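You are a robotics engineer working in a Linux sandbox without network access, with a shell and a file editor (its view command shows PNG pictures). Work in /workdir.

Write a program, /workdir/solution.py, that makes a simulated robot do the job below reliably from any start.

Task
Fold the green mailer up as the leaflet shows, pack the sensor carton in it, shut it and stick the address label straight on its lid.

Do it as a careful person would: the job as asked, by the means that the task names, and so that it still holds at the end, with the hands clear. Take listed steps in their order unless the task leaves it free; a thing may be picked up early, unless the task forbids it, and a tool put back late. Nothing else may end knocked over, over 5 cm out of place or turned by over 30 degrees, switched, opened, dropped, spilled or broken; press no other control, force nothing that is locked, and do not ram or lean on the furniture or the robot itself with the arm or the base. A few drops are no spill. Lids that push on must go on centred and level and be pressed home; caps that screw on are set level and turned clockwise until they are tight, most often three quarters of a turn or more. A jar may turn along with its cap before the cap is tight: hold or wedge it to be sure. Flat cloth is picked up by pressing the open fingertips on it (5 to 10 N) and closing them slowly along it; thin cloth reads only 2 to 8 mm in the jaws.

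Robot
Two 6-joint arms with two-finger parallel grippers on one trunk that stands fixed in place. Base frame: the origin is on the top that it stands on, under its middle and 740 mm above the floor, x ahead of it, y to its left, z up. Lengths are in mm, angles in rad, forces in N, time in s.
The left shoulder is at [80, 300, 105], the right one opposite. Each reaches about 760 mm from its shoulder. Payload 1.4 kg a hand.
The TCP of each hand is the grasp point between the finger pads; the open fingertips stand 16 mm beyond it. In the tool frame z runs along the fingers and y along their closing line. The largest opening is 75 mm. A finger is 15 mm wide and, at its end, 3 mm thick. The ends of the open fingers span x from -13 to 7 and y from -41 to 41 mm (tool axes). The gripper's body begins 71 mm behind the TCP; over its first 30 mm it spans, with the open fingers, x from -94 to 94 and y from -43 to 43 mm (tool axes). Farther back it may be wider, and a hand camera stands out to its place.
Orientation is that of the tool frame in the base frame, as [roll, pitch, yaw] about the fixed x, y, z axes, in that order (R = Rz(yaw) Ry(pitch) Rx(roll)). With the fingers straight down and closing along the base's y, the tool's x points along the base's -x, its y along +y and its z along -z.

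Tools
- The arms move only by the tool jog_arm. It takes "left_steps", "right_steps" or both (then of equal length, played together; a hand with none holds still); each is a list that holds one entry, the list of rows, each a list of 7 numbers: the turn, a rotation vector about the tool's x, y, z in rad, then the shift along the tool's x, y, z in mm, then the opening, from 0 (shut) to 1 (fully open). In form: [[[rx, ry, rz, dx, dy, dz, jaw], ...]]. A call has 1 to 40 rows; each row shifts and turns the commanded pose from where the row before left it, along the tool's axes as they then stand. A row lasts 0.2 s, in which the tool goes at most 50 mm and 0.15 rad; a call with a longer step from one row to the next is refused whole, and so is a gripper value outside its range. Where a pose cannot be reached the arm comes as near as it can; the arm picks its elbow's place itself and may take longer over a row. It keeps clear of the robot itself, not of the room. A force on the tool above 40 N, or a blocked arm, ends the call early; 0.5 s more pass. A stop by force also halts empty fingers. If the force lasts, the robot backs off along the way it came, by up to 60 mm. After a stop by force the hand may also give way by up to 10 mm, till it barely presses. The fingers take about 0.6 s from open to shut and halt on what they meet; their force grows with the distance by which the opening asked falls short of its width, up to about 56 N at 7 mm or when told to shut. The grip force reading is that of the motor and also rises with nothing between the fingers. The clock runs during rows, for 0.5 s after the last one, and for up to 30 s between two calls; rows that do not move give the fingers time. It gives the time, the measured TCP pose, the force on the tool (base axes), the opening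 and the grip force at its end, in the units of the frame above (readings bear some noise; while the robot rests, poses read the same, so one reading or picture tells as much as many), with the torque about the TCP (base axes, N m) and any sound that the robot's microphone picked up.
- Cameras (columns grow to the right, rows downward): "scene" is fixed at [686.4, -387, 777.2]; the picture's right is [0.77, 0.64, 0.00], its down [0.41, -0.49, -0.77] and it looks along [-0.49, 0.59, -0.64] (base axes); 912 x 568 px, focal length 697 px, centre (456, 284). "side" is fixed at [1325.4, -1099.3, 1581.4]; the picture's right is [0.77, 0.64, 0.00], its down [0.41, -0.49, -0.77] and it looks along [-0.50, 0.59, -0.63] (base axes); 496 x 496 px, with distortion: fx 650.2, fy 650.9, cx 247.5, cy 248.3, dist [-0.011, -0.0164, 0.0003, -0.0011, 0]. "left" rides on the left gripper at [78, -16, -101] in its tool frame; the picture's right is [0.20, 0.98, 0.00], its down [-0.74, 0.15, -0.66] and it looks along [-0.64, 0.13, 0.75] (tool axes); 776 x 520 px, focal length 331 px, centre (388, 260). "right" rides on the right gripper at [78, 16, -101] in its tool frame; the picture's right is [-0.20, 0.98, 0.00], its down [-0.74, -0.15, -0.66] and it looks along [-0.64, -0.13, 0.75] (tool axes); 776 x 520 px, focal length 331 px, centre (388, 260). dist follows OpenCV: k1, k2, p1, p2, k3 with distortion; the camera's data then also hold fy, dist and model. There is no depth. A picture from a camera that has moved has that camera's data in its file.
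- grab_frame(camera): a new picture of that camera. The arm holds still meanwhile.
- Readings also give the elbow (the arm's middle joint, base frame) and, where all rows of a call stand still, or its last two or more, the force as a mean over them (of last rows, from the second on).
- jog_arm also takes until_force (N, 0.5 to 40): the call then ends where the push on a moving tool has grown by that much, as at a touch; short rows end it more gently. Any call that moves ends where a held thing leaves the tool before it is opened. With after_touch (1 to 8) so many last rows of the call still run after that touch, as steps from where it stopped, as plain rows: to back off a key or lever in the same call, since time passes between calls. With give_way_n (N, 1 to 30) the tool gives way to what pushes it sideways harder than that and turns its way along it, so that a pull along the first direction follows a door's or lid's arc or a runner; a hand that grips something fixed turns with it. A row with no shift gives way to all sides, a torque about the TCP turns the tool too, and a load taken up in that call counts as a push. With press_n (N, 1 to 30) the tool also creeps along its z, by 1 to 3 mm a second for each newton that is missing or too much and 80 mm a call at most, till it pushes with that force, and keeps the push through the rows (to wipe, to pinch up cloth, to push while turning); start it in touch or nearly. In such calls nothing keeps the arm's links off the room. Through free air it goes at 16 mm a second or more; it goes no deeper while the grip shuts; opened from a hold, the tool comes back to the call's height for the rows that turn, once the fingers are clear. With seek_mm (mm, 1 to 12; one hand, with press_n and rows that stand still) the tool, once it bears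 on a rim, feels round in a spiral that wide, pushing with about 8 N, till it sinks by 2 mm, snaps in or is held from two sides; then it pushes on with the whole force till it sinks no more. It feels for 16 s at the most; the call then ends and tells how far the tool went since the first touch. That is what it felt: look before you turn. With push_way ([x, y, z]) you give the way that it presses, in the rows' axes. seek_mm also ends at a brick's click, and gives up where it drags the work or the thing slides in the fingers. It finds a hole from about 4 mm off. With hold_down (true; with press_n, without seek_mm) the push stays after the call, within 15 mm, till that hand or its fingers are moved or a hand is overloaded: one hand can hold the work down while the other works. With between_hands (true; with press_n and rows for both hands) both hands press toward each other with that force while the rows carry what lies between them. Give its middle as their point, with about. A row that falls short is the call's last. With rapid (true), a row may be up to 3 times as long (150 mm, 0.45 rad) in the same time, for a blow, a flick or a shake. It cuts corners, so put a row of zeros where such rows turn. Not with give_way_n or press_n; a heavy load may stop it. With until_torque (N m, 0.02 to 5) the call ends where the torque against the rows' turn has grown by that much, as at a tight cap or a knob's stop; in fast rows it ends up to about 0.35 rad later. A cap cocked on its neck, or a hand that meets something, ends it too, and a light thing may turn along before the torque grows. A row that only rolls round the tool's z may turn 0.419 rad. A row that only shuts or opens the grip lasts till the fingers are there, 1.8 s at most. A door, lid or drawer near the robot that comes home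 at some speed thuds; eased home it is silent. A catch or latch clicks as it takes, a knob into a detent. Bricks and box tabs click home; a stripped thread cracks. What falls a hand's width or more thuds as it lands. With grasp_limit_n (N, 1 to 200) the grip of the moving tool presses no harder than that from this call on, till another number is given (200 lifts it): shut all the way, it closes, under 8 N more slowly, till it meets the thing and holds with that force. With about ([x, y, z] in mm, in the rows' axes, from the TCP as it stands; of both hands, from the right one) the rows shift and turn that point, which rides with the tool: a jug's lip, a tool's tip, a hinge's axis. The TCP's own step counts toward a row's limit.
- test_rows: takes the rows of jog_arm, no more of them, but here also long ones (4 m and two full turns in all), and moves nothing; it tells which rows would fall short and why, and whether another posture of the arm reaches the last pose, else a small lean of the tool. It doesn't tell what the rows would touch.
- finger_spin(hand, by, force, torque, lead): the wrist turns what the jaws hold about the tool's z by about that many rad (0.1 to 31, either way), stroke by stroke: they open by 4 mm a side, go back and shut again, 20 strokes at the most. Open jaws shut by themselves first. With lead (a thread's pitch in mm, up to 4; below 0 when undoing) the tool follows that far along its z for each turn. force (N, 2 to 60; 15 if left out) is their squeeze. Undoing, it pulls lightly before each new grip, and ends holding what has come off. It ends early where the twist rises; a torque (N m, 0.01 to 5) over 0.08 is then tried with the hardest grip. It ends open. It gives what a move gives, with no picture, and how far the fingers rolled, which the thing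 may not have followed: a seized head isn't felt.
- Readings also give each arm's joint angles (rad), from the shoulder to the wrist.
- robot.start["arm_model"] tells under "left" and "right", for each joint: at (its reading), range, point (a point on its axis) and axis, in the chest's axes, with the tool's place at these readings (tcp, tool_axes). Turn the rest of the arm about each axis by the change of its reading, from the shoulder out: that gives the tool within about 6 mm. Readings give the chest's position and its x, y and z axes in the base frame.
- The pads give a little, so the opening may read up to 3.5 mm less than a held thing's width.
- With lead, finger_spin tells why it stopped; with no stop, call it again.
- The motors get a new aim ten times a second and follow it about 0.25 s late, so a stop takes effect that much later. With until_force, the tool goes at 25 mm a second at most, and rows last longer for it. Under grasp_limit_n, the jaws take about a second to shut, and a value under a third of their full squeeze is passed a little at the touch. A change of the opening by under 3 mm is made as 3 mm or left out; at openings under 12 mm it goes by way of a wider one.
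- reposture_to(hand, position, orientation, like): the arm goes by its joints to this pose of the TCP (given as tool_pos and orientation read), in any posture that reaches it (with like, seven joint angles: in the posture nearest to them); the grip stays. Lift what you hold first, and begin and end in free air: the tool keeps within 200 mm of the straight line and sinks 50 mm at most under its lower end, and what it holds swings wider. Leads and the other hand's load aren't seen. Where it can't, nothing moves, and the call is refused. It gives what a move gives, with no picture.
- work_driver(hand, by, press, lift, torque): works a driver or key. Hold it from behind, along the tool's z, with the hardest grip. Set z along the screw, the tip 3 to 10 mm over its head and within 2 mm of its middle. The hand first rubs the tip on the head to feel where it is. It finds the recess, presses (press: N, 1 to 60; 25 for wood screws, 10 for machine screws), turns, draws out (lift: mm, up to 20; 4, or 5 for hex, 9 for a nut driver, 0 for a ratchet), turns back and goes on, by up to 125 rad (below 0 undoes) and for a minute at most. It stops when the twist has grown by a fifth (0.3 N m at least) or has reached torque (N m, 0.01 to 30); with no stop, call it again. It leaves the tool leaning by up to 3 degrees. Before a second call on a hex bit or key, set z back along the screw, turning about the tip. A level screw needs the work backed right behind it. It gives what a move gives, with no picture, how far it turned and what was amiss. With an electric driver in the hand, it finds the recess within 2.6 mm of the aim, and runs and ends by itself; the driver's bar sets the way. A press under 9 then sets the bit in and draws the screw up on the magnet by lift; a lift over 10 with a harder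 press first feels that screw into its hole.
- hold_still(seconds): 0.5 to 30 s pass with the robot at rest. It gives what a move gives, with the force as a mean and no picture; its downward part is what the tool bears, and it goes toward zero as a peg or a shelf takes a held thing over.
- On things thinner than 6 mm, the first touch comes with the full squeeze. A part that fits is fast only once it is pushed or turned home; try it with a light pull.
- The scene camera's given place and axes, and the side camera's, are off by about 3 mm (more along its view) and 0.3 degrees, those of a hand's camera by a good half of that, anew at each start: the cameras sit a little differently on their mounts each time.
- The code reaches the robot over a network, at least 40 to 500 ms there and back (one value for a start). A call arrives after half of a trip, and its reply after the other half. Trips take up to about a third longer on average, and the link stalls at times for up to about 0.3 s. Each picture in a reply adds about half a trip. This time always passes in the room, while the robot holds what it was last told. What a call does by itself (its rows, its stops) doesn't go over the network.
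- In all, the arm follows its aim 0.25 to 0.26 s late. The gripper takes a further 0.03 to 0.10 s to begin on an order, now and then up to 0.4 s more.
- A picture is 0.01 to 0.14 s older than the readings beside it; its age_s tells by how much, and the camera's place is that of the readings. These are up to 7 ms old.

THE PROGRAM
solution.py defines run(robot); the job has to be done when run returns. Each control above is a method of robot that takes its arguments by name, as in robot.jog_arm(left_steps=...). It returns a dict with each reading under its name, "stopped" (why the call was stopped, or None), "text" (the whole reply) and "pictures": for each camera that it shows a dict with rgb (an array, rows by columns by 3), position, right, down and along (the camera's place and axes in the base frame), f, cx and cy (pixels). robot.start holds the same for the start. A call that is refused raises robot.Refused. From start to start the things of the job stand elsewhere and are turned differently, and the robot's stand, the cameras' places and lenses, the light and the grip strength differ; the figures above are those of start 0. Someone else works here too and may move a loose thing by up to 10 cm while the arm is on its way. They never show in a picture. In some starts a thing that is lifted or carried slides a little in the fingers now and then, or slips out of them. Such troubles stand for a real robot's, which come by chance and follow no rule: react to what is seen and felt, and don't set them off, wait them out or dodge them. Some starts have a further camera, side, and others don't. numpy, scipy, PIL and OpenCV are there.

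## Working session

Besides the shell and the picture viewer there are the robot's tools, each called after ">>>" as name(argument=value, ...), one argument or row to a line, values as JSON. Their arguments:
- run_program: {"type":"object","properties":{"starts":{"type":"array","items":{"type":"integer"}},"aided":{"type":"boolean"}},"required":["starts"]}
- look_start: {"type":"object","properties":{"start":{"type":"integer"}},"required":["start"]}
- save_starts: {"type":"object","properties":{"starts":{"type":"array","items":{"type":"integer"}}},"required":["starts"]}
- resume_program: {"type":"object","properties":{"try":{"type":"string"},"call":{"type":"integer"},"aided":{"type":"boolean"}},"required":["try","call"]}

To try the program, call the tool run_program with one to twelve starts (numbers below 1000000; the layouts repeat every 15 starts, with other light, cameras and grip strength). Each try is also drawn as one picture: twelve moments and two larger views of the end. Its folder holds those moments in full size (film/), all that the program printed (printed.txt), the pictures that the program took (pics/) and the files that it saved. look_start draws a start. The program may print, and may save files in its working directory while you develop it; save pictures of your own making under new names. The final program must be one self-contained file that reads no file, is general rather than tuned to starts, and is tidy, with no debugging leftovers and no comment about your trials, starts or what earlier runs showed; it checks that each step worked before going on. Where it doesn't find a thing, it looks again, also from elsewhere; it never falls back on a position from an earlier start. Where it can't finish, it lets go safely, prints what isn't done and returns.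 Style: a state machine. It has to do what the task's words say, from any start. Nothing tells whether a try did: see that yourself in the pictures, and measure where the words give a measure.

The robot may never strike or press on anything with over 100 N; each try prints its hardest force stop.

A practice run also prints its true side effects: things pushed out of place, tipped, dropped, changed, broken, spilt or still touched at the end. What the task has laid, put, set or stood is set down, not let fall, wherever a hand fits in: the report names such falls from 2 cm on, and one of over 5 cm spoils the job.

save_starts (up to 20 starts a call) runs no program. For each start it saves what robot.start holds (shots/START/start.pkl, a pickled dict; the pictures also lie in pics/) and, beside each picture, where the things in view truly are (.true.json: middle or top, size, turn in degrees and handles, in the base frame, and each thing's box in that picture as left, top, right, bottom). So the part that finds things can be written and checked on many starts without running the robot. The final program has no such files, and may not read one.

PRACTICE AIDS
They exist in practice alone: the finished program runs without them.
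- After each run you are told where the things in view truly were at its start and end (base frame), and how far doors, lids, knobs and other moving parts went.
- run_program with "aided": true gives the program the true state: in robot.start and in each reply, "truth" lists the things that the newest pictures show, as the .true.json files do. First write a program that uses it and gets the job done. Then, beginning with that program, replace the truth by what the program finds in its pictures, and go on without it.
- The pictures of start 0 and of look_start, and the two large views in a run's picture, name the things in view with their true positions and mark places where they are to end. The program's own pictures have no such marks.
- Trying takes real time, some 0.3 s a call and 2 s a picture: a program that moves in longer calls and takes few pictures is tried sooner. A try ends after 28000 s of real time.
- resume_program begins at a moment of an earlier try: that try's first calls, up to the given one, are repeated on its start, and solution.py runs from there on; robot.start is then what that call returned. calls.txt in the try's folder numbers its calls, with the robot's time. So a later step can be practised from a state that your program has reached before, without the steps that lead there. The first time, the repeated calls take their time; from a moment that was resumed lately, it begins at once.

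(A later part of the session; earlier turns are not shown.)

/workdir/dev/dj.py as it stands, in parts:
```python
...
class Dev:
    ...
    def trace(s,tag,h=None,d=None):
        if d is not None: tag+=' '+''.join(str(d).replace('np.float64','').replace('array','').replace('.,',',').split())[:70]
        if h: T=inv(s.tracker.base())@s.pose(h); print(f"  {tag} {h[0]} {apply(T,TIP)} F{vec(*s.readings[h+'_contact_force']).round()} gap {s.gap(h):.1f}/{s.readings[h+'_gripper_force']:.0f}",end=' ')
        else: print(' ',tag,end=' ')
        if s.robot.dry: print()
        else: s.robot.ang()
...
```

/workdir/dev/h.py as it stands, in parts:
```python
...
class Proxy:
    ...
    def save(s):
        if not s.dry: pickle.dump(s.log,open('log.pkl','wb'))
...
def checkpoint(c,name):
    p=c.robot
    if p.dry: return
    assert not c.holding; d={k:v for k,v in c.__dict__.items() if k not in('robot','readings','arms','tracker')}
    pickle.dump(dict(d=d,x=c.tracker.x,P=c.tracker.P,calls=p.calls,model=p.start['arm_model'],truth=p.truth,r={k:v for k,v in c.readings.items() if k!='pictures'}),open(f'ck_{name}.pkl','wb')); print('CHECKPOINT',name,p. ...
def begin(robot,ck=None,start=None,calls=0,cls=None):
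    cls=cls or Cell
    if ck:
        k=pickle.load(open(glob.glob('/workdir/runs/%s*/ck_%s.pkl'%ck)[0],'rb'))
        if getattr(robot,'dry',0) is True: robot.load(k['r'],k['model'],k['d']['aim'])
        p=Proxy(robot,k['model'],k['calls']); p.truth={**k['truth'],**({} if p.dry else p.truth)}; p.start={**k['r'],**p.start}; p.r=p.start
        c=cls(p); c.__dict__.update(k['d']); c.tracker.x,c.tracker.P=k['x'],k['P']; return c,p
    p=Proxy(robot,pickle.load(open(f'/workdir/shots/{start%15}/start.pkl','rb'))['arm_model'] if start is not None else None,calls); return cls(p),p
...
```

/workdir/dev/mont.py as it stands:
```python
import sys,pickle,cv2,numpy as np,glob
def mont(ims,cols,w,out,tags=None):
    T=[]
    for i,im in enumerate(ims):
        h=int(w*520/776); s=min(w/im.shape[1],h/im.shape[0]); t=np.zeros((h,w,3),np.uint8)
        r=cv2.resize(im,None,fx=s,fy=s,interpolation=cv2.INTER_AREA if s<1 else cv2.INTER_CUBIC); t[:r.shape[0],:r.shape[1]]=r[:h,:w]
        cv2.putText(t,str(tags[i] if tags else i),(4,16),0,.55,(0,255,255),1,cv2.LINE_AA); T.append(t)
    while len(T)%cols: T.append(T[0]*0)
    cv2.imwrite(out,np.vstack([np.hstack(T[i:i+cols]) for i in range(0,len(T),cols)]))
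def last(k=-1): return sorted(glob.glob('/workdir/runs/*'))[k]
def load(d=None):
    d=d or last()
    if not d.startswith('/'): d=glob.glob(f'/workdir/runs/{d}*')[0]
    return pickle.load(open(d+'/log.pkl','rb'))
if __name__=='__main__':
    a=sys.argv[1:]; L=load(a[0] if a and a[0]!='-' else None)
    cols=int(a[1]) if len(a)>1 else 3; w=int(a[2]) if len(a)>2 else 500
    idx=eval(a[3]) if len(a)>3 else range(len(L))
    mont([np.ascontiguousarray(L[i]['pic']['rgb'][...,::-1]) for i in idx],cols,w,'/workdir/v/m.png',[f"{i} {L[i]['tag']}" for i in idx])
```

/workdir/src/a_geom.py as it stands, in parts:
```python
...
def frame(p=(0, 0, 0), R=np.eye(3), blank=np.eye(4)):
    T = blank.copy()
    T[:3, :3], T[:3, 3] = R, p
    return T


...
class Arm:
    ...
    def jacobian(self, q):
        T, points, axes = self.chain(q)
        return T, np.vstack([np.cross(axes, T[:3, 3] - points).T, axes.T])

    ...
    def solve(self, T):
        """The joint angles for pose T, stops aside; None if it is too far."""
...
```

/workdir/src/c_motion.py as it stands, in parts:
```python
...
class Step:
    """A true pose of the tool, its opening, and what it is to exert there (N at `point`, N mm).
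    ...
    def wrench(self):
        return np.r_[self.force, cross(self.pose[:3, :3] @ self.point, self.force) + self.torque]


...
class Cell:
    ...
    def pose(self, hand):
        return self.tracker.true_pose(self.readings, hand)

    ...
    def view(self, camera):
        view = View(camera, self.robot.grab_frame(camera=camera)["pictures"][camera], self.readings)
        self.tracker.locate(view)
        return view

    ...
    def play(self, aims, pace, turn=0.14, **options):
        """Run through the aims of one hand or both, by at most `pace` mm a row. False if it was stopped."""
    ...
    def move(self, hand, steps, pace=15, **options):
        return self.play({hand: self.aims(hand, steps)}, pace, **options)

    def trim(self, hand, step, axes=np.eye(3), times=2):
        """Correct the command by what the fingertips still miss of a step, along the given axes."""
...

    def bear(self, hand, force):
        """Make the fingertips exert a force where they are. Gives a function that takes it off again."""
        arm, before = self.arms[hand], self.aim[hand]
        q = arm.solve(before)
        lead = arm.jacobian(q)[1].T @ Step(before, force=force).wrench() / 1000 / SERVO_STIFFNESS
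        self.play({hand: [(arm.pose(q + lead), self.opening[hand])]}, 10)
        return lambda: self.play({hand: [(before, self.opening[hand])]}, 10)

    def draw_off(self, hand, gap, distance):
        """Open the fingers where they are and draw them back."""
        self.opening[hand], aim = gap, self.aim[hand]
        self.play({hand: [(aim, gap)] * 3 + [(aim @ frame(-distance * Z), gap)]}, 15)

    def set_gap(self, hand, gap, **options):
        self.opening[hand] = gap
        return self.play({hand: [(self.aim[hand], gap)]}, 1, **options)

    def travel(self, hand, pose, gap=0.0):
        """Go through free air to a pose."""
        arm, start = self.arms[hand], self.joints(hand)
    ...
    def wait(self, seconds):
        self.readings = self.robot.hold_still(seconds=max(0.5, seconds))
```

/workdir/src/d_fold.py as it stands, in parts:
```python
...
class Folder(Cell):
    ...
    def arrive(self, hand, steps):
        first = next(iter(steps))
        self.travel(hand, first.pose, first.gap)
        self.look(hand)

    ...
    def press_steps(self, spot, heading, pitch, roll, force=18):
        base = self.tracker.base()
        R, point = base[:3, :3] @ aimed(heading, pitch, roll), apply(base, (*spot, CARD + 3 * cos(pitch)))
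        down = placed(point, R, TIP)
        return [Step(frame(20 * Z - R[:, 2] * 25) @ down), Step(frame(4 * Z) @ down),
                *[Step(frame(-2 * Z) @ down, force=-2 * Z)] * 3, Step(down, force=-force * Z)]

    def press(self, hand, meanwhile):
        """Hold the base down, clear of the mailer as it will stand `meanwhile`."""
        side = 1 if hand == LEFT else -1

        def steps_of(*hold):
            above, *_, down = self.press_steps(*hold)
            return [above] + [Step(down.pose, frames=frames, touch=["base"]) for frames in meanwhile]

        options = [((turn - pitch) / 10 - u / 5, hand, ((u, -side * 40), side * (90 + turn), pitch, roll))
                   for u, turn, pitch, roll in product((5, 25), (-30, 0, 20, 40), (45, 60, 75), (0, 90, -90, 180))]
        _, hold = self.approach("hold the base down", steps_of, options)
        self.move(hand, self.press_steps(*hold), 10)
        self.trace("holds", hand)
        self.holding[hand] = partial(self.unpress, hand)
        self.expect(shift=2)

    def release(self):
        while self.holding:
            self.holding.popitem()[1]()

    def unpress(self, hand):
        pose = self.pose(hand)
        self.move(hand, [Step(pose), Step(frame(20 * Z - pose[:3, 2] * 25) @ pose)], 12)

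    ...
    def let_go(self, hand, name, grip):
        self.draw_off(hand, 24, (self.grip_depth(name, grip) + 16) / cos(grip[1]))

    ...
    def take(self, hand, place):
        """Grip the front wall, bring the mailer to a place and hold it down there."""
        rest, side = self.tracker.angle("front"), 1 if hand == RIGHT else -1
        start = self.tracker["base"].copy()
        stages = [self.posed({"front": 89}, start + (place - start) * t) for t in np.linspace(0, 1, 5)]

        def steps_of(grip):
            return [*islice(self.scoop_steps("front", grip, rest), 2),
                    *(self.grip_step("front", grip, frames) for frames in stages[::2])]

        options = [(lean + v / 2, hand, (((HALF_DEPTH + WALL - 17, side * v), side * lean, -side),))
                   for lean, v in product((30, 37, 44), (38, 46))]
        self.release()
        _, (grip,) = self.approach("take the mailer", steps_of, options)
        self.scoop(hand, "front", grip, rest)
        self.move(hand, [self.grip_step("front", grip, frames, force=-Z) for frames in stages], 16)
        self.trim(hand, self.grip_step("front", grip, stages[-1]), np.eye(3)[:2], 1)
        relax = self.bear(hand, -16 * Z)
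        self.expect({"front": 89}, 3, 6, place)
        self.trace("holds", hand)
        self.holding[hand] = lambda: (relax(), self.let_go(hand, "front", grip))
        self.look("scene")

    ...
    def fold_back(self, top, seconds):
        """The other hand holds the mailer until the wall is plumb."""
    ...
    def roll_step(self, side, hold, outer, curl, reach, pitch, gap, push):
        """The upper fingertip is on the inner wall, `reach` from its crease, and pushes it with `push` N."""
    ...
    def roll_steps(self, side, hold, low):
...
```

>>> resume_program(
  try="026_start1",
  call=188,
  aided=true,
)

```text
start 1: the program ran to its end; ended at 587 s after 56 calls; force stops 0; side effects: post box front is still touched; picture: runs/027_start1/film.png
truly, at the start (base frame, mm): green mailer middle [199.0, 242.0, 2.0], turned 103.0 degrees; sensor carton middle [136.0, -116.0, 16.0], turned 91.0 degrees; green mailer inside top [195.0, 241.0, 3.0], turned 103.0 degrees; address label middle [124.0, 554.0, 75.0], turned 91.0 degrees; green mailer front wall middle [282.0, 262.0, 2.0], turned to 0.0 degrees (shut 90.0, open 0.0); green mailer right front ear middle [256.0, 368.0, 2.0], turned to -0.0 degrees (shut 90.0, open 0.0); green mailer left front ear middle [307.0, 154.0, 2.0], turned to -0.0 degrees (shut 90.0, open 0.0); green mailer right outer wall middle [172.0, 356.0, 2.0], turned to -0.0 degrees (shut 90.0, open 0.0); green mailer left outer wall middle [226.0, 127.0, 2.0], turned to -0.0 degrees (shut 90.0, open 0.0); green mailer right wall top middle [164.0, 388.0, 2.0], turned to 0.0 degrees (shut 90.0, open 0.0); green mailer left wall top middle [234.0, 96.0, 2.0], turned to 0.0 degrees (shut 90.0, open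 0.0); green mailer right inner wall middle [157.0, 418.0, 2.0], turned to 0.0 degrees (shut 90.0, open 0.0); green mailer left inner wall middle [241.0, 65.0, 2.0], turned to 0.0 degrees (shut 90.0, open 0.0); green mailer back wall middle [116.0, 222.0, 2.0], turned to -0.0 degrees (shut 90.0, open 0.0); green mailer right back ear middle [92.0, 329.0, 2.0], turned to 0.0 degrees (shut 90.0, open 0.0); green mailer left back ear middle [143.0, 115.0, 2.0], turned to 0.0 degrees (shut 90.0, open 0.0)
truly, at the end (base frame, mm): green mailer middle [332.0, -51.0, 2.0], turned -90.0 degrees; sensor carton middle [136.0, -116.0, 16.0], turned 91.0 degrees; green mailer inside top [336.0, -51.0, 3.0], turned -90.0 degrees; address label middle [124.0, 554.0, 75.0], turned 91.0 degrees; green mailer front wall middle [275.0, -51.0, 30.0], turned to 89.0 degrees (shut 90.0, open 0.0); green mailer right front ear middle [298.0, -145.0, 30.0], turned to 68.3 degrees (shut 90.0, open 0.0); green mailer left inner wall middle [332.0, 50.0, 71.0], turned to 40.4 degrees (shut 90.0, open 0.0); green mailer left front ear middle [300.0, 36.0, 30.0], turned to 85.9 degrees (shut 90.0, open 0.0); green mailer left wall top middle [332.0, 73.0, 50.0], turned to 49.5 degrees (shut 90.0, open 0.0); green mailer left outer wall middle [332.0, 56.0, 24.0], turned to 51.0 degrees (shut 90.0, open 0.0); green mailer right outer wall middle [331.0, -169.0, 2.0], turned to 0.3 degrees (shut 90.0, open 0.0); green mailer right back ear middle [368.0, -140.0, 33.0], turned to 81.7 degrees (shut 90.0, open 0.0); green mailer left back ear middle [368.0, 37.0, 33.0], turned to 82.6 degrees (shut 90.0, open 0.0); green mailer left lid wing middle [404.0, 47.0, 114.0], turned to 1.4 degrees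 (shut 90.0, open 0.0); green mailer right wall top middle [331.0, -201.0, 2.0], turned to 0.1 degrees (shut 90.0, open 0.0); green mailer back wall middle [392.0, -51.0, 30.0], turned to 81.6 degrees (shut 90.0, open 0.0)
truly, parts that move: green mailer front wall turns from 90 (shut) to 0 (open) degrees: 0 at the start, 0 to 90 on the way, 89 at the end; green mailer right front ear turns from 90 (shut) to 0 (open) degrees: -0 at the start, -1 to 162.2 on the way, 68.3 at the end; green mailer left front ear turns from 90 (shut) to 0 (open) degrees: -0 at the start, -1 to 156.1 on the way, 85.9 at the end; green mailer right outer wall turns from 90 (shut) to 0 (open) degrees: -0 at the start, -0 to 0.7 on the way, 0.3 at the end; green mailer left outer wall turns from 90 (shut) to 0 (open) degrees: -0 at the start, -0 to 90.4 on the way, 51 at the end; green mailer right wall top turns from 90 (shut) to 0 (open) degrees: 0 at the start, 0 to 0.1 on the way, 0.1 at the end; green mailer left wall top turns from 90 (shut) to 0 (open) degrees: 0 at the start, 0 to 91.4 on the way, 49.5 at the end; green mailer right inner wall turns from 90 (shut) to 0 (open) degrees: 0 at the start, -0.1 to 0 on the way, -0 at the end
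3.1] F[4. 1. 2.] gap 2.2/60 FR=89 fe+=68 fe-=82 o-=23 BA=85 be+=82 be-=82 LI=-8 | [ 332.  -51. -180.] 0 c214
  returned l [ -62.8 -104.4  123.8] F[2. 2. 0.] gap 2.2/59 FR=89 fe+=68 fe-=82 o-=22 BA=90 be+=82 be-=82 LI=-5 | [ 332.  -52. -180.] 0 c217
   look 6 sl [158 186] err [ 0.1  2.5 -0.7] o-+5 LI+5 [w-=4]
  straight FR=89 fe+=68 fe-=82 o-=22 BA=82 be+=82 be-=82 LI=-5 | [ 332.  -51. -180.] 0 c220
   look 8 l [158 199] err [ 0.8 -0.5 -0.4] o-+5 [w-=3]
  roll up a side ((32,10,12,-1),25) l [  29.3 -229.    30.6] F[-1.  0.  0.] gap 13.9/0 FR=89 fe+=68 fe-=82 o-=22 BA=82 be+=82 be-=82 | [ 332.  -51. -180.] 0 c222
  roll 0 l [  30.2 -226.1   27.2] F[ 2.  1. -2.] gap 13.9/0 FR=89 fe+=68 fe-=82 o-=22 BA=82 be+=82 be-=82 | [ 332.  -51. -180.] 0 c223
  roll 1 l [  29.9 -190.    30.2] F[ 1.  1. -0.] gap 13.9/0 FR=89 fe+=68 fe-=82 o-=24 BA=82 be+=82 be-=82 | [ 332.  -51. -180.] 0 c224
  roll 2 l [  31.9 -190.6   36.7] F[-1.  0.  0.] gap 13.9/0 FR=89 fe+=68 fe-=82 o-=27 BA=82 be+=82 be-=82 | [ 332.  -51. -180.] 0 c226
  roll 3 l [  31.7 -166.8   65.9] F[ 0.  1. -1.] gap 20.1/0 FR=89 fe+=68 fe-=85 o-=45 t-=3 i-=2 BA=82 be+=82 be-=82 | [ 332.  -51. -180.] 0 c227
  roll 4 l [  31.9 -131.4   77.7] F[ 0.  1. -2.] gap 45.0/0 FR=89 fe+=68 fe-=88 o-=68 t-=5 i-=4 BA=80 be+=82 be-=84 | [ 332.  -51. -180.] 0 c228
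  roll 5 l [ 33.2 -91.5  66.7] F[-1.  3.  0.] gap 65.7/0 FR=89 fe+=68 fe-=90 o-=90 t-=13 i-=10 BA=80 be+=82 be-=90 | [ 332.  -51. -180.] 0 c230
  roll 6 l [ 33.8 -82.8  60.2] F[-2.  3.  3.] gap 65.7/1 FR=89 fe+=68 fe-=90 o-=90 t-=45 i-=13 BA=80 be+=82 be-=90 | [ 332.  -51. -180.] 0 c231
  roll 7 l [ 33.6 -78.7  47.4] F[-1.  1.  3.] gap 55.8/0 FR=89 fe+=68 fe-=90 o-=90 t-=70 i-=24 BA=81 be+=82 be-=93 | [ 332.  -51. -180.] 0 c232
  roll 8 l [ 32.8 -75.1  43.4] F[-1.  2.  3.] gap 42.2/1 FR=89 fe+=68 fe-=90 o-=90 t-=83 i-=32 BA=83 be+=82 be-=96 | [ 332.  -51. -180.] 0 c234
  roll 9 l [ 32.  -77.   41.6] F[-1.  0.  3.] gap 29.8/1 FR=89 fe+=68 fe-=89 o-=89 t-=87 i-=47 BA=83 be+=82 be-=91 | [ 332.  -51. -180.] 0 c235
  roll 10 l [ 32.  -81.3  39.5] F[-1.  3.  2.] gap 18.0/3 FR=89 fe+=68 fe-=89 o-=89 t-=91 i-=69 BA=84 be+=82 be-=90 | [ 332.  -51. -180.] 0 c237
  shut l [ 31.8 -81.2  39.8] F[1. 2. 3.] gap 15.2/48 FR=89 fe+=68 fe-=90 o-=90 t-=85 i-=79 BA=84 be+=82 be-=90 | [ 332.  -51. -180.] 0 c238
   look 14 sl [ 56 123] err [ 1.  -0.3 -0.5] fe--4 o-+38 t-+40 i-+50 [w-=3]
   ADOPT
  rolled FR=89 fe+=68 fe-=86 o-=51 t-=50 i-=40 BA=82 be+=82 be-=83 | [ 332.  -51. -180.] 0 c244
```

```bash
cd /workdir/dev; head -12 ../runs/027_start1/printed.txt | cut -c1-160; python3 mont.py 027 3 640 "[10,11,12,13,14,15]"
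```

```text
  start FR=83 fe+=68 fe-=82 BA=68 be+=82 be-=82 | [ 324.  -55. -177.] 0 c188
   look 0 l [71 75] err [ 0.4 -0.6 -0.3]
  tip the mailer (((88.5,-55),0,1),) l [ 64.8 -59.4  73.3] F[ 1.  0. -1.] gap 17.1/0 FR=83 fe+=68 fe-=82 BA=68 be+=82 be-=82 | [ 324.  -55. -177.] 0 c191
  around l [ 60.7 -53.   38.1] F[ 0.  1. -0.] gap 17.1/0 FR=83 fe+=68 fe-=82 BA=68 be+=82 be-=82 | [ 324.  -55. -177.] 0 c192
  gripped l [ 59.8 -52.7  38. ] F[ 0. -1.  2.] gap 2.5/59 FR=82 fe+=68 fe-=82 BA=68 be+=82 be-=82 | [ 323.  -55. -177.] 0 c193
  tipped l [ 57.5 -94.1  50.6] F[-1.  0.  6.] gap 2.5/59 FR=88 fe+=68 fe-=85 o-=52 BA=68 be+=82 be-=82 | [ 322.  -21. -177.] 52 c194
  down l [ 56.6 -53.4  39. ] F[-2.  0.  0.] gap 2.5/59 FR=88 fe+=68 fe-=82 o-=27 BA=68 be+=82 be-=82 | [ 324.  -55. -177.] 1 c196
   look 1 sl [214 259] err [ 0.2 -0.6 -0.3]
  tip FR=83 fe+=68 fe-=82 o-=27 BA=68 be+=82 be-=82 | [ 324.  -55. -177.] 0 c199
CHECKPOINT tip 199
   look 3 r [130 147] err [-0.1 -0.  -0.3]
  take the mailer (((97.5,38),44,-1),) r [65.1 40.  74.8] F[0. 0. 0.] gap 17.1/0 FR=83 fe+=68 fe-=82 o-=27 BA=68 be+=82 be-=82 | [ 324.  -55. -177.] 0 c202
```

View /workdir/v/m.png

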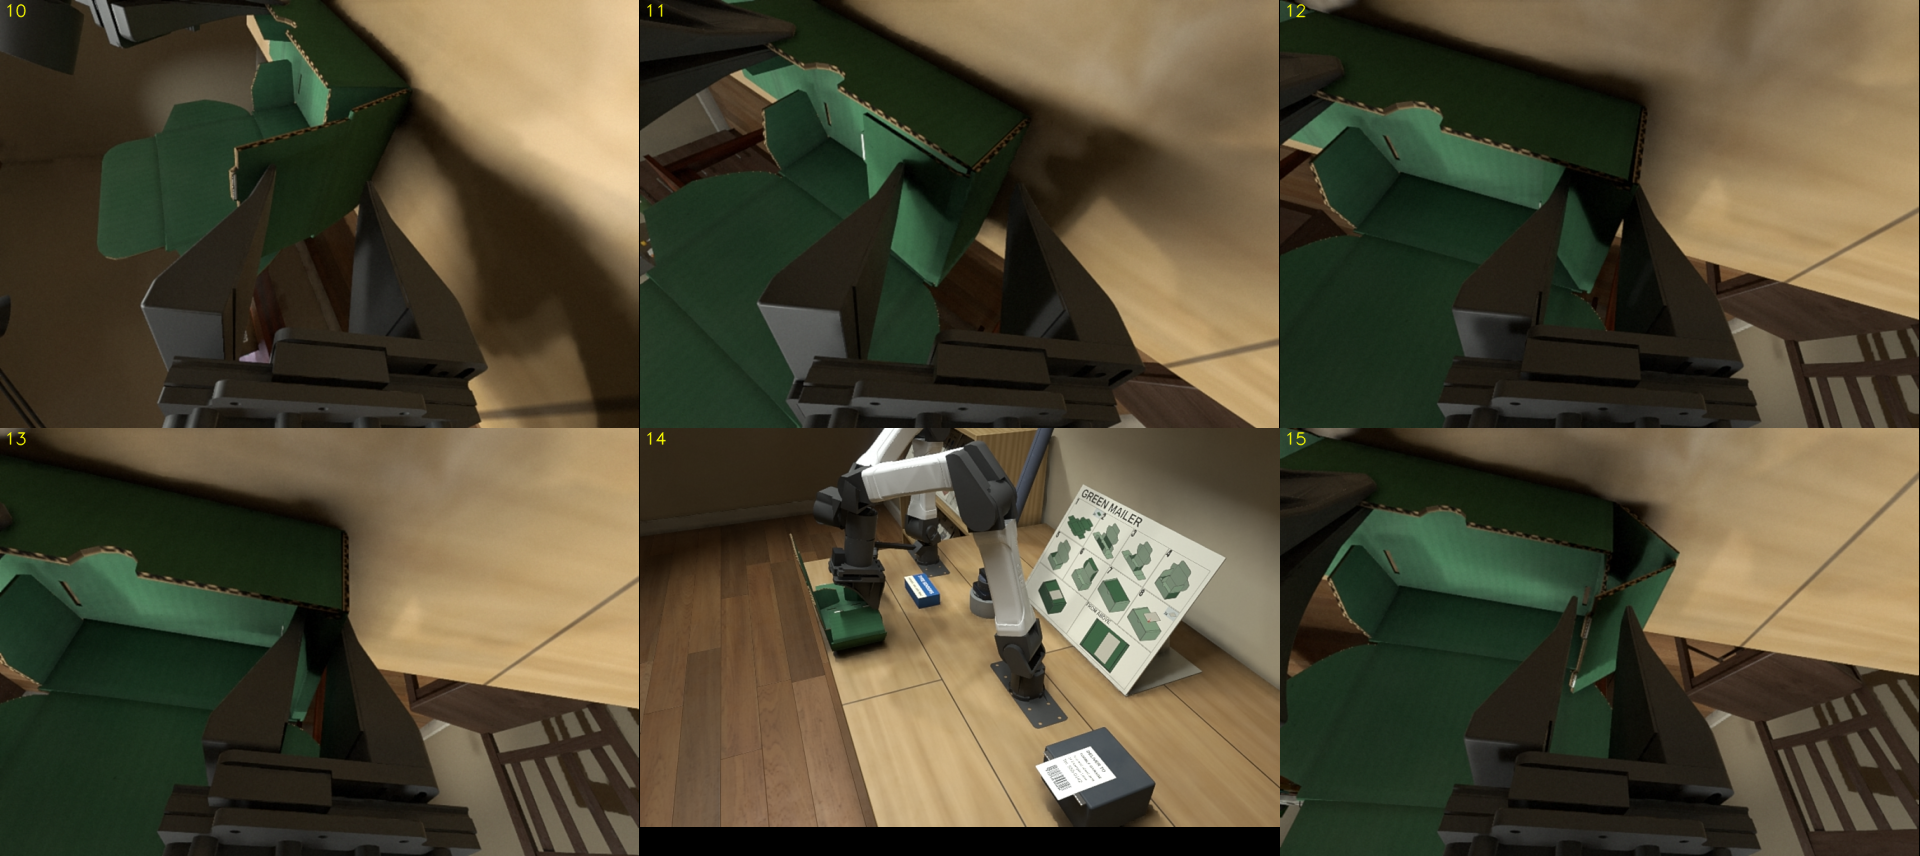

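```bash
cd /workdir/dev; python3 - <<'E'
s=open('../src/c_motion.py').read()
i=s.index("    def bear("); j=s.index("    def draw_off(")
s=s[:i]+'''    def bear(self, hand, force):
        """Make the fingertips exert a further force where they are."""
        arm = self.arms[hand]
        q = arm.solve(self.aim[hand])
        lead = arm.jacobian(q)[1].T @ Step(self.aim[hand], force=force).wrench() / 1000 / SERVO_STIFFNESS
        self.play({hand: [(arm.pose(q + lead), self.opening[hand])]}, 10)

    def hold_down(self, hand, force, gap):
        """Press down until released; the fingers then open to `gap`."""
        self.holding[hand] = self.aim[hand], gap
        self.bear(hand, -force * Z)

    def release(self):
        while self.holding:
            hand, (unloaded, gap) = self.holding.popitem()
            self.play({hand: [(unloaded, self.opening[hand])]}, 10)
            self.draw_off(hand, gap, 45)

'''+s[j:]
open('../src/c_motion.py','w').write(s)
s=open('../src/d_fold.py').read()
i=s.index("    def release("); j=s.index("    def unpress(")
s=s[:i]+s[j:]
s=s.replace('''        self.move(hand, self.press_steps(*hold), 10)
        self.trace("holds", hand)
        self.holding[hand] = partial(self.unpress, hand)
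''','''        self.move(hand, self.press_steps(*hold)[:-1], 10)
        self.hold_down(hand, 17, 0)
        self.trace("holds", hand)
''')
s=s.replace("        relax = self.bear(hand, -16 * Z)\n","        self.hold_down(hand, 16, 24)\n")
s=s.replace('''        self.holding[hand] = lambda: (relax(), self.let_go(hand, "front", grip))\n''','')
open('../src/d_fold.py','w').write(s)
E
sed -i "s/assert not c.holding; //" h.py
cat > exp.py <<'E'
from dj import *
from d_fold import *
CK=('027_start1','tip')
def run(robot):
    c,p=begin(robot,ck=CK,cls=J)
    try: go(c,p)
    finally: p.save()
def go(c,p):
    t=c.tracker; c.trace('start')
    def place(s): return vec(c.table_edge-62,50*s,-180+(t['base'][2]+180+180)//360*360)
    c.take(RIGHT,place(-1))
    c.fold_back(93,0); c.trace('straight')
    side=-1; hand=LEFT; hold=(27,10,13,-1)
    steps=c.roll_steps(side,hold,25); c.arrive(hand,steps); checkpoint(c,'pre')
    c.move(hand,steps[:-1],8); c.trace('rolled',hand); checkpoint(c,'rolled')
    for reach in (38,48):
        st=c.roll_step(side,hold,90,82,reach,90,26,0); c.move(hand,[st]*2,8); c.trim(hand,st); c.trace('at %d'%reach,hand)
        c.set_gap(hand,0,grasp_limit_n=200); c.trace('shut',hand); c.wait(1); c.trace('wait',hand); c.view(hand)
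    a=c.aim[hand]
    for dz in (6,12,-6):
        c.play({hand:[(frame(dz*Z)@a,0)]},5); c.trace('up %d'%dz,hand)
    c.play({hand:[(a,0)]},5); c.set_gap(hand,30); c.trace('open',hand); c.view(hand)
E
python3 dry.py 027_start1 2>&1 | tail -2
```

```text
  open l [ 27.  -78.2  15.5] F[ 0.  2. -1.] gap 30.0/0 
dry ok, robot s 43.6 cpu 1.4
```

>>> resume_program(
  try="027_start1",
  call=199,
  aided=true,
)

```text
start 1: the program ran to its end; ended at 587 s after 42 calls; force stops 0; side effects: post box front is still touched; post box left inner is still touched; picture: runs/028_start1/film.png
truly, at the start (base frame, mm): green mailer middle [199.0, 242.0, 2.0], turned 103.0 degrees; sensor carton middle [136.0, -116.0, 16.0], turned 91.0 degrees; green mailer inside top [195.0, 241.0, 3.0], turned 103.0 degrees; address label middle [124.0, 554.0, 75.0], turned 91.0 degrees; green mailer front wall middle [282.0, 262.0, 2.0], turned to 0.0 degrees (shut 90.0, open 0.0); green mailer right front ear middle [256.0, 368.0, 2.0], turned to -0.0 degrees (shut 90.0, open 0.0); green mailer left front ear middle [307.0, 154.0, 2.0], turned to -0.0 degrees (shut 90.0, open 0.0); green mailer right outer wall middle [172.0, 356.0, 2.0], turned to -0.0 degrees (shut 90.0, open 0.0); green mailer left outer wall middle [226.0, 127.0, 2.0], turned to -0.0 degrees (shut 90.0, open 0.0); green mailer right wall top middle [164.0, 388.0, 2.0], turned to 0.0 degrees (shut 90.0, open 0.0); green mailer left wall top middle [234.0, 96.0, 2.0], turned to 0.0 degrees (shut 90.0, open 0.0); green mailer right inner wall middle [157.0, 418.0, 2.0], turned to 0.0 degrees (shut 90.0, open 0.0); green mailer left inner wall middle [241.0, 65.0, 2.0], turned to 0.0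 degrees (shut 90.0, open 0.0); green mailer back wall middle [116.0, 222.0, 2.0], turned to -0.0 degrees (shut 90.0, open 0.0); green mailer right back ear middle [92.0, 329.0, 2.0], turned to 0.0 degrees (shut 90.0, open 0.0); green mailer left back ear middle [143.0, 115.0, 2.0], turned to 0.0 degrees (shut 90.0, open 0.0)
truly, at the end (base frame, mm): green mailer middle [331.0, -50.0, 2.0], turned -90.0 degrees; sensor carton middle [136.0, -116.0, 16.0], turned 91.0 degrees; green mailer inside top [335.0, -50.0, 3.0], turned -90.0 degrees; address label middle [124.0, 554.0, 75.0], turned 91.0 degrees; green mailer left front ear middle [299.0, 35.0, 30.0], turned to 89.4 degrees (shut 90.0, open 0.0); green mailer left outer wall middle [331.0, 39.0, 31.0], turned to 88.9 degrees (shut 90.0, open 0.0); green mailer left inner wall middle [331.0, 25.0, 35.0], turned to 100.5 degrees (shut 90.0, open 0.0); green mailer left wall top middle [331.0, 36.0, 61.0], turned to 63.6 degrees (shut 90.0, open 0.0); green mailer front wall middle [274.0, -50.0, 30.0], turned to 89.2 degrees (shut 90.0, open 0.0); green mailer right front ear middle [298.0, -144.0, 30.0], turned to 68.3 degrees (shut 90.0, open 0.0); green mailer left back ear middle [366.0, 35.0, 32.0], turned to 89.3 degrees (shut 90.0, open 0.0); green mailer right outer wall middle [332.0, -167.0, 2.0], turned to 0.2 degrees (shut 90.0, open 0.0); green mailer right back ear middle [367.0, -138.0, 32.0], turned to 81.7 degrees (shut 90.0, open 0.0); green mailer back wall middle [392.0, -50.0, 30.0], turned to 82.4 degrees (shut 90.0, open 0.0); green mailer left lid wing middle [401.0, 49.0, 115.0], turned to 1.4 degrees (shut 90.0, open 0.0); green mailer right lid wing middle [402.0, -148.0, 115.0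], turned to 0.5 degrees (shut 90.0, open 0.0)
truly, parts that move: green mailer front wall turns from 90 (shut) to 0 (open) degrees: 0 at the start, 0 to 90 on the way, 89.2 at the end; green mailer right front ear turns from 90 (shut) to 0 (open) degrees: -0 at the start, -0 to 68.3 on the way, 68.3 at the end; green mailer left front ear turns from 90 (shut) to 0 (open) degrees: -0 at the start, -0 to 89.8 on the way, 89.4 at the end; green mailer right outer wall turns from 90 (shut) to 0 (open) degrees: -0 at the start, -0 to 0.7 on the way, 0.2 at the end; green mailer left outer wall turns from 90 (shut) to 0 (open) degrees: -0 at the start, -0 to 90.3 on the way, 88.9 at the end; green mailer right wall top turns from 90 (shut) to 0 (open) degrees: 0 at the start, 0 to 0.1 on the way, 0.1 at the end; green mailer left wall top turns from 90 (shut) to 0 (open) degrees: 0 at the start, 0 to 76.9 on the way, 63.6 at the end; green mailer right inner wall turns from 90 (shut) to 0 (open) degrees: 0 at the start, 0 to 0 on the way, -0 at the end
=82 o-=26 BA=69 be+=82 be-=82 | [ 331.  -50. -180.] 0 c207
   look 1 s [169 193] err [-2.5  0.4 -0. ] FR+3
   look 2 l [ 94 106] err [-2.6 -0.4  0.1] FR+2
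  around l [-103.8 -104.   116.1] F[ 1. -1. -0.] gap 22.0/0 FR=89 fe+=68 fe-=82 o-=26 BA=69 be+=82 be-=82 | [ 331.  -50. -180.] 0 c211
  gripped l [ -99. -104.  117.] F[2. 0. 1.] gap 2.2/58 FR=89 fe+=68 fe-=82 o-=26 BA=68 be+=82 be-=82 | [ 331.  -50. -180.] 0 c213
  plumb l [ -71.1 -103.5  123.8] F[3. 1. 0.] gap 2.2/59 FR=90 fe+=68 fe-=82 o-=22 BA=85 be+=82 be-=82 LI=-8 | [ 331.  -50. -180.] 0 c214
  returned l [ -62.7 -104.2  124.6] F[3. 2. 0.] gap 2.2/59 FR=90 fe+=68 fe-=82 o-=21 BA=89 be+=82 be-=82 LI=-4 | [ 331.  -50. -180.] 1 c217
   look 3 sl [161 182] err [ 0.2  3.3 -0.2] o-+5 [w-=3]
  straight FR=89 fe+=68 fe-=82 o-=21 BA=82 be+=82 be-=82 | [ 331.  -50. -180.] 0 c220
   look 5 l [157 197] err [ 0.8  0.  -0.1] o-+5 [w-=3]
CHECKPOINT pre 222
  rolled l [ 25.9 -78.3  41.7] F[-2.  1.  2.] gap 30.1/1 FR=89 fe+=68 fe-=89 o-=88 t-=77 i-=59 BA=81 be+=82 be-=89 | [ 331.  -50. -180.] 0 c223
CHECKPOINT rolled 223
  at 38 l [ 25.  -77.7  20.4] F[ 2. -2.  2.] gap 24.8/1 FR=89 fe+=68 fe-=89 o-=89 t-=75 i-=86 BA=82 be+=82 be-=89 | [ 331.  -50. -180.] 0 c226
  shut l [ 25.4 -84.4  19.6] F[-0. -0.  3.] gap 8.4/59 FR=89 fe+=68 fe-=90 o-=90 t-=66 i-=114 BA=82 be+=82 be-=90 | [ 331.  -50. -180.] 0 c227
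  wait l [ 25.4 -84.5  19.6] F[ 1. -1.  3.] gap 8.4/59 FR=89 fe+=68 fe-=90 o-=90 t-=66 i-=114 BA=82 be+=82 be-=90 | [ 331.  -50. -180.] 0 c228
  at 48 l [ 26.  -77.5  13.9] F[ 0. -2.  0.] gap 26.4/0 FR=89 fe+=68 fe-=89 o-=89 t-=63 i-=100 BA=82 be+=82 be-=89 | [ 331.  -50. -180.] 0 c232
  shut l [ 26.9 -84.3  13.8] F[1. 1. 2.] gap 8.4/59 FR=89 fe+=68 fe-=90 o-=90 t-=68 i-=112 BA=82 be+=82 be-=90 | [ 331.  -50. -180.] 0 c233
  wait l [ 26.9 -84.3  13.7] F[0. 1. 1.] gap 8.4/60 FR=89 fe+=68 fe-=90 o-=90 t-=68 i-=112 BA=82 be+=82 be-=90 | [ 331.  -50. -180.] 0 c234
  up 6 l [ 27.  -84.3  14. ] F[ 0.  2. -2.] gap 8.4/59 FR=89 fe+=68 fe-=90 o-=90 t-=68 i-=112 BA=82 be+=82 be-=90 | [ 331.  -50. -180.] 0 c236
  up 12 l [ 27.2 -84.7  14.3] F[ 0.  2. -6.] gap 8.4/59 FR=89 fe+=68 fe-=90 o-=90 t-=68 i-=112 BA=82 be+=82 be-=90 | [ 331.  -50. -180.] 0 c237
  up -6 l [ 27.1 -84.2  13.4] F[0. 2. 6.] gap 8.4/59 FR=89 fe+=68 fe-=90 o-=90 t-=68 i-=112 BA=82 be+=82 be-=90 | [ 331.  -50. -180.] 0 c238
  open l [ 27.6 -80.4  13.8] F[1. 0. 1.] gap 30.4/1 FR=89 fe+=68 fe-=89 o-=89 t-=64 i-=101 BA=82 be+=82 be-=89 | [ 331.  -50. -180.] 0 c240
```

```bash
cd /workdir/dev; cat > exp.py <<'E'
from dj import *
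from d_fold import *
CK=('028_start1','rolled')
def run(robot):
    c,p=begin(robot,ck=CK,cls=J)
    try: go(c,p)
    finally: p.save()
def go(c,p):
    t=c.tracker
    side=-1; hand=LEFT; hold=(27,10,13,-1)
    st=c.roll_step(side,hold,90,82,34,90,26,0); c.move(hand,[st]*2,8); c.trim(hand,st); c.trace('at',hand)
    c.set_gap(hand,0,grasp_limit_n=200); c.trace('shut',hand); c.view(hand)
    c.set_gap(hand,0,grasp_limit_n=16); c.trace('eased',hand); a=c.aim[hand]
    for k in range(4):
        c.bear(hand,-8*Z); c.trace('down %d'%k,hand)
    c.view(hand)
    c.play({hand:[(a,0)]},5); c.trace('back',hand); c.set_gap(hand,30); c.trace('open',hand); c.view(hand)
E
python3 dry.py 028_start1 2>&1 | tail -1
```

```text
dry ok, robot s 11.200000000000001 cpu 0.1
```

>>> resume_program(
  try="028_start1",
  call=223,
  aided=true,
)

```text
start 1: the program ran to its end; ended at 584 s after 14 calls; force stops 0; side effects: post box front is still touched; picture: runs/029_start1/film.png
truly, at the start (base frame, mm): green mailer middle [199.0, 242.0, 2.0], turned 103.0 degrees; sensor carton middle [136.0, -116.0, 16.0], turned 91.0 degrees; green mailer inside top [195.0, 241.0, 3.0], turned 103.0 degrees; address label middle [124.0, 554.0, 75.0], turned 91.0 degrees; green mailer front wall middle [282.0, 262.0, 2.0], turned to 0.0 degrees (shut 90.0, open 0.0); green mailer right front ear middle [256.0, 368.0, 2.0], turned to -0.0 degrees (shut 90.0, open 0.0); green mailer left front ear middle [307.0, 154.0, 2.0], turned to -0.0 degrees (shut 90.0, open 0.0); green mailer right outer wall middle [172.0, 356.0, 2.0], turned to -0.0 degrees (shut 90.0, open 0.0); green mailer left outer wall middle [226.0, 127.0, 2.0], turned to -0.0 degrees (shut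 90.0, open 0.0); green mailer right wall top middle [164.0, 388.0, 2.0], turned to 0.0 degrees (shut 90.0, open 0.0); green mailer left wall top middle [234.0, 96.0, 2.0], turned to 0.0 degrees (shut 90.0, open 0.0); green mailer right inner wall middle [157.0, 418.0, 2.0], turned to 0.0 degrees (shut 90.0, open 0.0); green mailer left inner wall middle [241.0, 65.0, 2.0], turned to 0.0 degrees (shut 90.0, open 0.0); green mailer back wall middle [116.0, 222.0, 2.0], turned to -0.0 degrees (shut 90.0, open 0.0); green mailer right back ear middle [92.0, 329.0, 2.0], turned to 0.0 degrees (shut 90.0, open 0.0); green mailer left back ear middle [143.0, 115.0, 2.0], turned to 0.0 degrees (shut 90.0, open 0.0)
truly, at the end (base frame, mm): green mailer middle [332.0, -49.0, 2.0], turned -90.0 degrees; sensor carton middle [136.0, -116.0, 16.0], turned 91.0 degrees; green mailer inside top [336.0, -49.0, 3.0], turned -90.0 degrees; address label middle [124.0, 554.0, 75.0], turned 91.0 degrees; green mailer left front ear middle [299.0, 36.0, 30.0], turned to 89.5 degrees (shut 90.0, open 0.0); green mailer left outer wall middle [332.0, 39.0, 31.0], turned to 89.6 degrees (shut 90.0, open 0.0); green mailer left inner wall middle [332.0, 32.0, 32.0], turned to 100.1 degrees (shut 90.0, open 0.0); green mailer left wall top middle [332.0, 36.0, 60.0], turned to 79.1 degrees (shut 90.0, open 0.0); green mailer front wall middle [275.0, -49.0, 30.0], turned to 88.7 degrees (shut 90.0, open 0.0); green mailer right front ear middle [299.0, -143.0, 30.0], turned to 68.3 degrees (shut 90.0, open 0.0); green mailer left back ear middle [364.0, 36.0, 30.0], turned to 89.5 degrees (shut 90.0, open 0.0); green mailer right back ear middle [366.0, -137.0, 30.0], turned to 81.7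 degrees (shut 90.0, open 0.0); green mailer right outer wall middle [333.0, -167.0, 2.0], turned to 0.9 degrees (shut 90.0, open 0.0); green mailer back wall middle [390.0, -49.0, 31.0], turned to 87.5 degrees (shut 90.0, open 0.0); green mailer left lid wing middle [392.0, 50.0, 115.0], turned to 1.4 degrees (shut 90.0, open 0.0); green mailer right lid wing middle [394.0, -147.0, 115.0], turned to 0.5 degrees (shut 90.0, open 0.0)
truly, parts that move: green mailer front wall turns from 90 (shut) to 0 (open) degrees: 0 at the start, 0 to 90 on the way, 88.7 at the end; green mailer right front ear turns from 90 (shut) to 0 (open) degrees: -0 at the start, -0 to 68.3 on the way, 68.3 at the end; green mailer left front ear turns from 90 (shut) to 0 (open) degrees: -0 at the start, -0 to 89.6 on the way, 89.5 at the end; green mailer right outer wall turns from 90 (shut) to 0 (open) degrees: -0 at the start, -0 to 0.9 on the way, 0.9 at the end; green mailer left outer wall turns from 90 (shut) to 0 (open) degrees: -0 at the start, -0 to 90 on the way, 89.6 at the end; green mailer right wall top turns from 90 (shut) to 0 (open) degrees: 0 at the start, 0 to 0.1 on the way, 0.1 at the end; green mailer left wall top turns from 90 (shut) to 0 (open) degrees: 0 at the start, 0 to 80.2 on the way, 79.1 at the end; green mailer right inner wall turns from 90 (shut) to 0 (open) degrees: 0 at the start, 0 to 0 on the way, -0 at the end
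  at l [ 24.4 -79.2  24.6] F[ 1. -0.  0.] gap 24.5/1 FR=89 fe+=68 fe-=89 o-=89 t-=76 i-=84 BA=82 be+=82 be-=89 | [ 331.  -50. -180.] 0 c226
  shut l [ 24.  -86.4  23.4] F[ 0. -0.  2.] gap 8.4/60 FR=88 fe+=68 fe-=90 o-=90 t-=72 i-=108 BA=83 be+=82 be-=90 | [ 332.  -49. -180.] 0 c227
  eased l [ 24.1 -86.2  23.5] F[-0. -1.  3.] gap 9.0/20 FR=88 fe+=68 fe-=90 o-=90 t-=72 i-=108 BA=83 be+=82 be-=90 | [ 332.  -49. -180.] 0 c229
  down 0 l [ 24.  -86.7  22.9] F[ 0. -1.  9.] gap 9.0/21 FR=88 fe+=68 fe-=90 o-=90 t-=72 i-=108 BA=83 be+=82 be-=90 | [ 332.  -49. -180.] 0 c230
  down 1 l [ 24.8 -86.4  22. ] F[ 0.  0. 17.] gap 9.0/20 FR=88 fe+=68 fe-=90 o-=90 t-=72 i-=108 BA=83 be+=82 be-=90 | [ 332.  -49. -180.] 0 c231
  down 2 l [ 24.3 -86.9  19.2] F[-1.  0. 21.] gap 9.3/18 FR=88 fe+=68 fe-=90 o-=90 t-=73 i-=107 BA=83 be+=82 be-=90 | [ 332.  -49. -180.] 0 c232
  TEXT 233 None ['heard: click, click']
  down 3 l [ 25.4 -86.7   5.3] F[-0.  1. 24.] gap 9.3/20 FR=88 fe+=68 fe-=90 o-=90 t-=80 i-=100 BA=83 be+=82 be-=90 | [ 332.  -49. -180.] 0 c233
  back l [ 24.4 -86.6   7.3] F[-0.  0. -1.] gap 9.0/17 FR=89 fe+=68 fe-=90 o-=90 t-=80 i-=100 BA=87 be+=82 be-=90 | [ 332.  -49. -180.] 0 c235
  open l [ 28.  -89.2  13.9] F[-0.  0. -0.] gap 30.1/0 FR=89 fe+=68 fe-=90 o-=90 t-=79 i-=100 BA=87 be+=82 be-=90 | [ 332.  -49. -180.] 0 c236
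```

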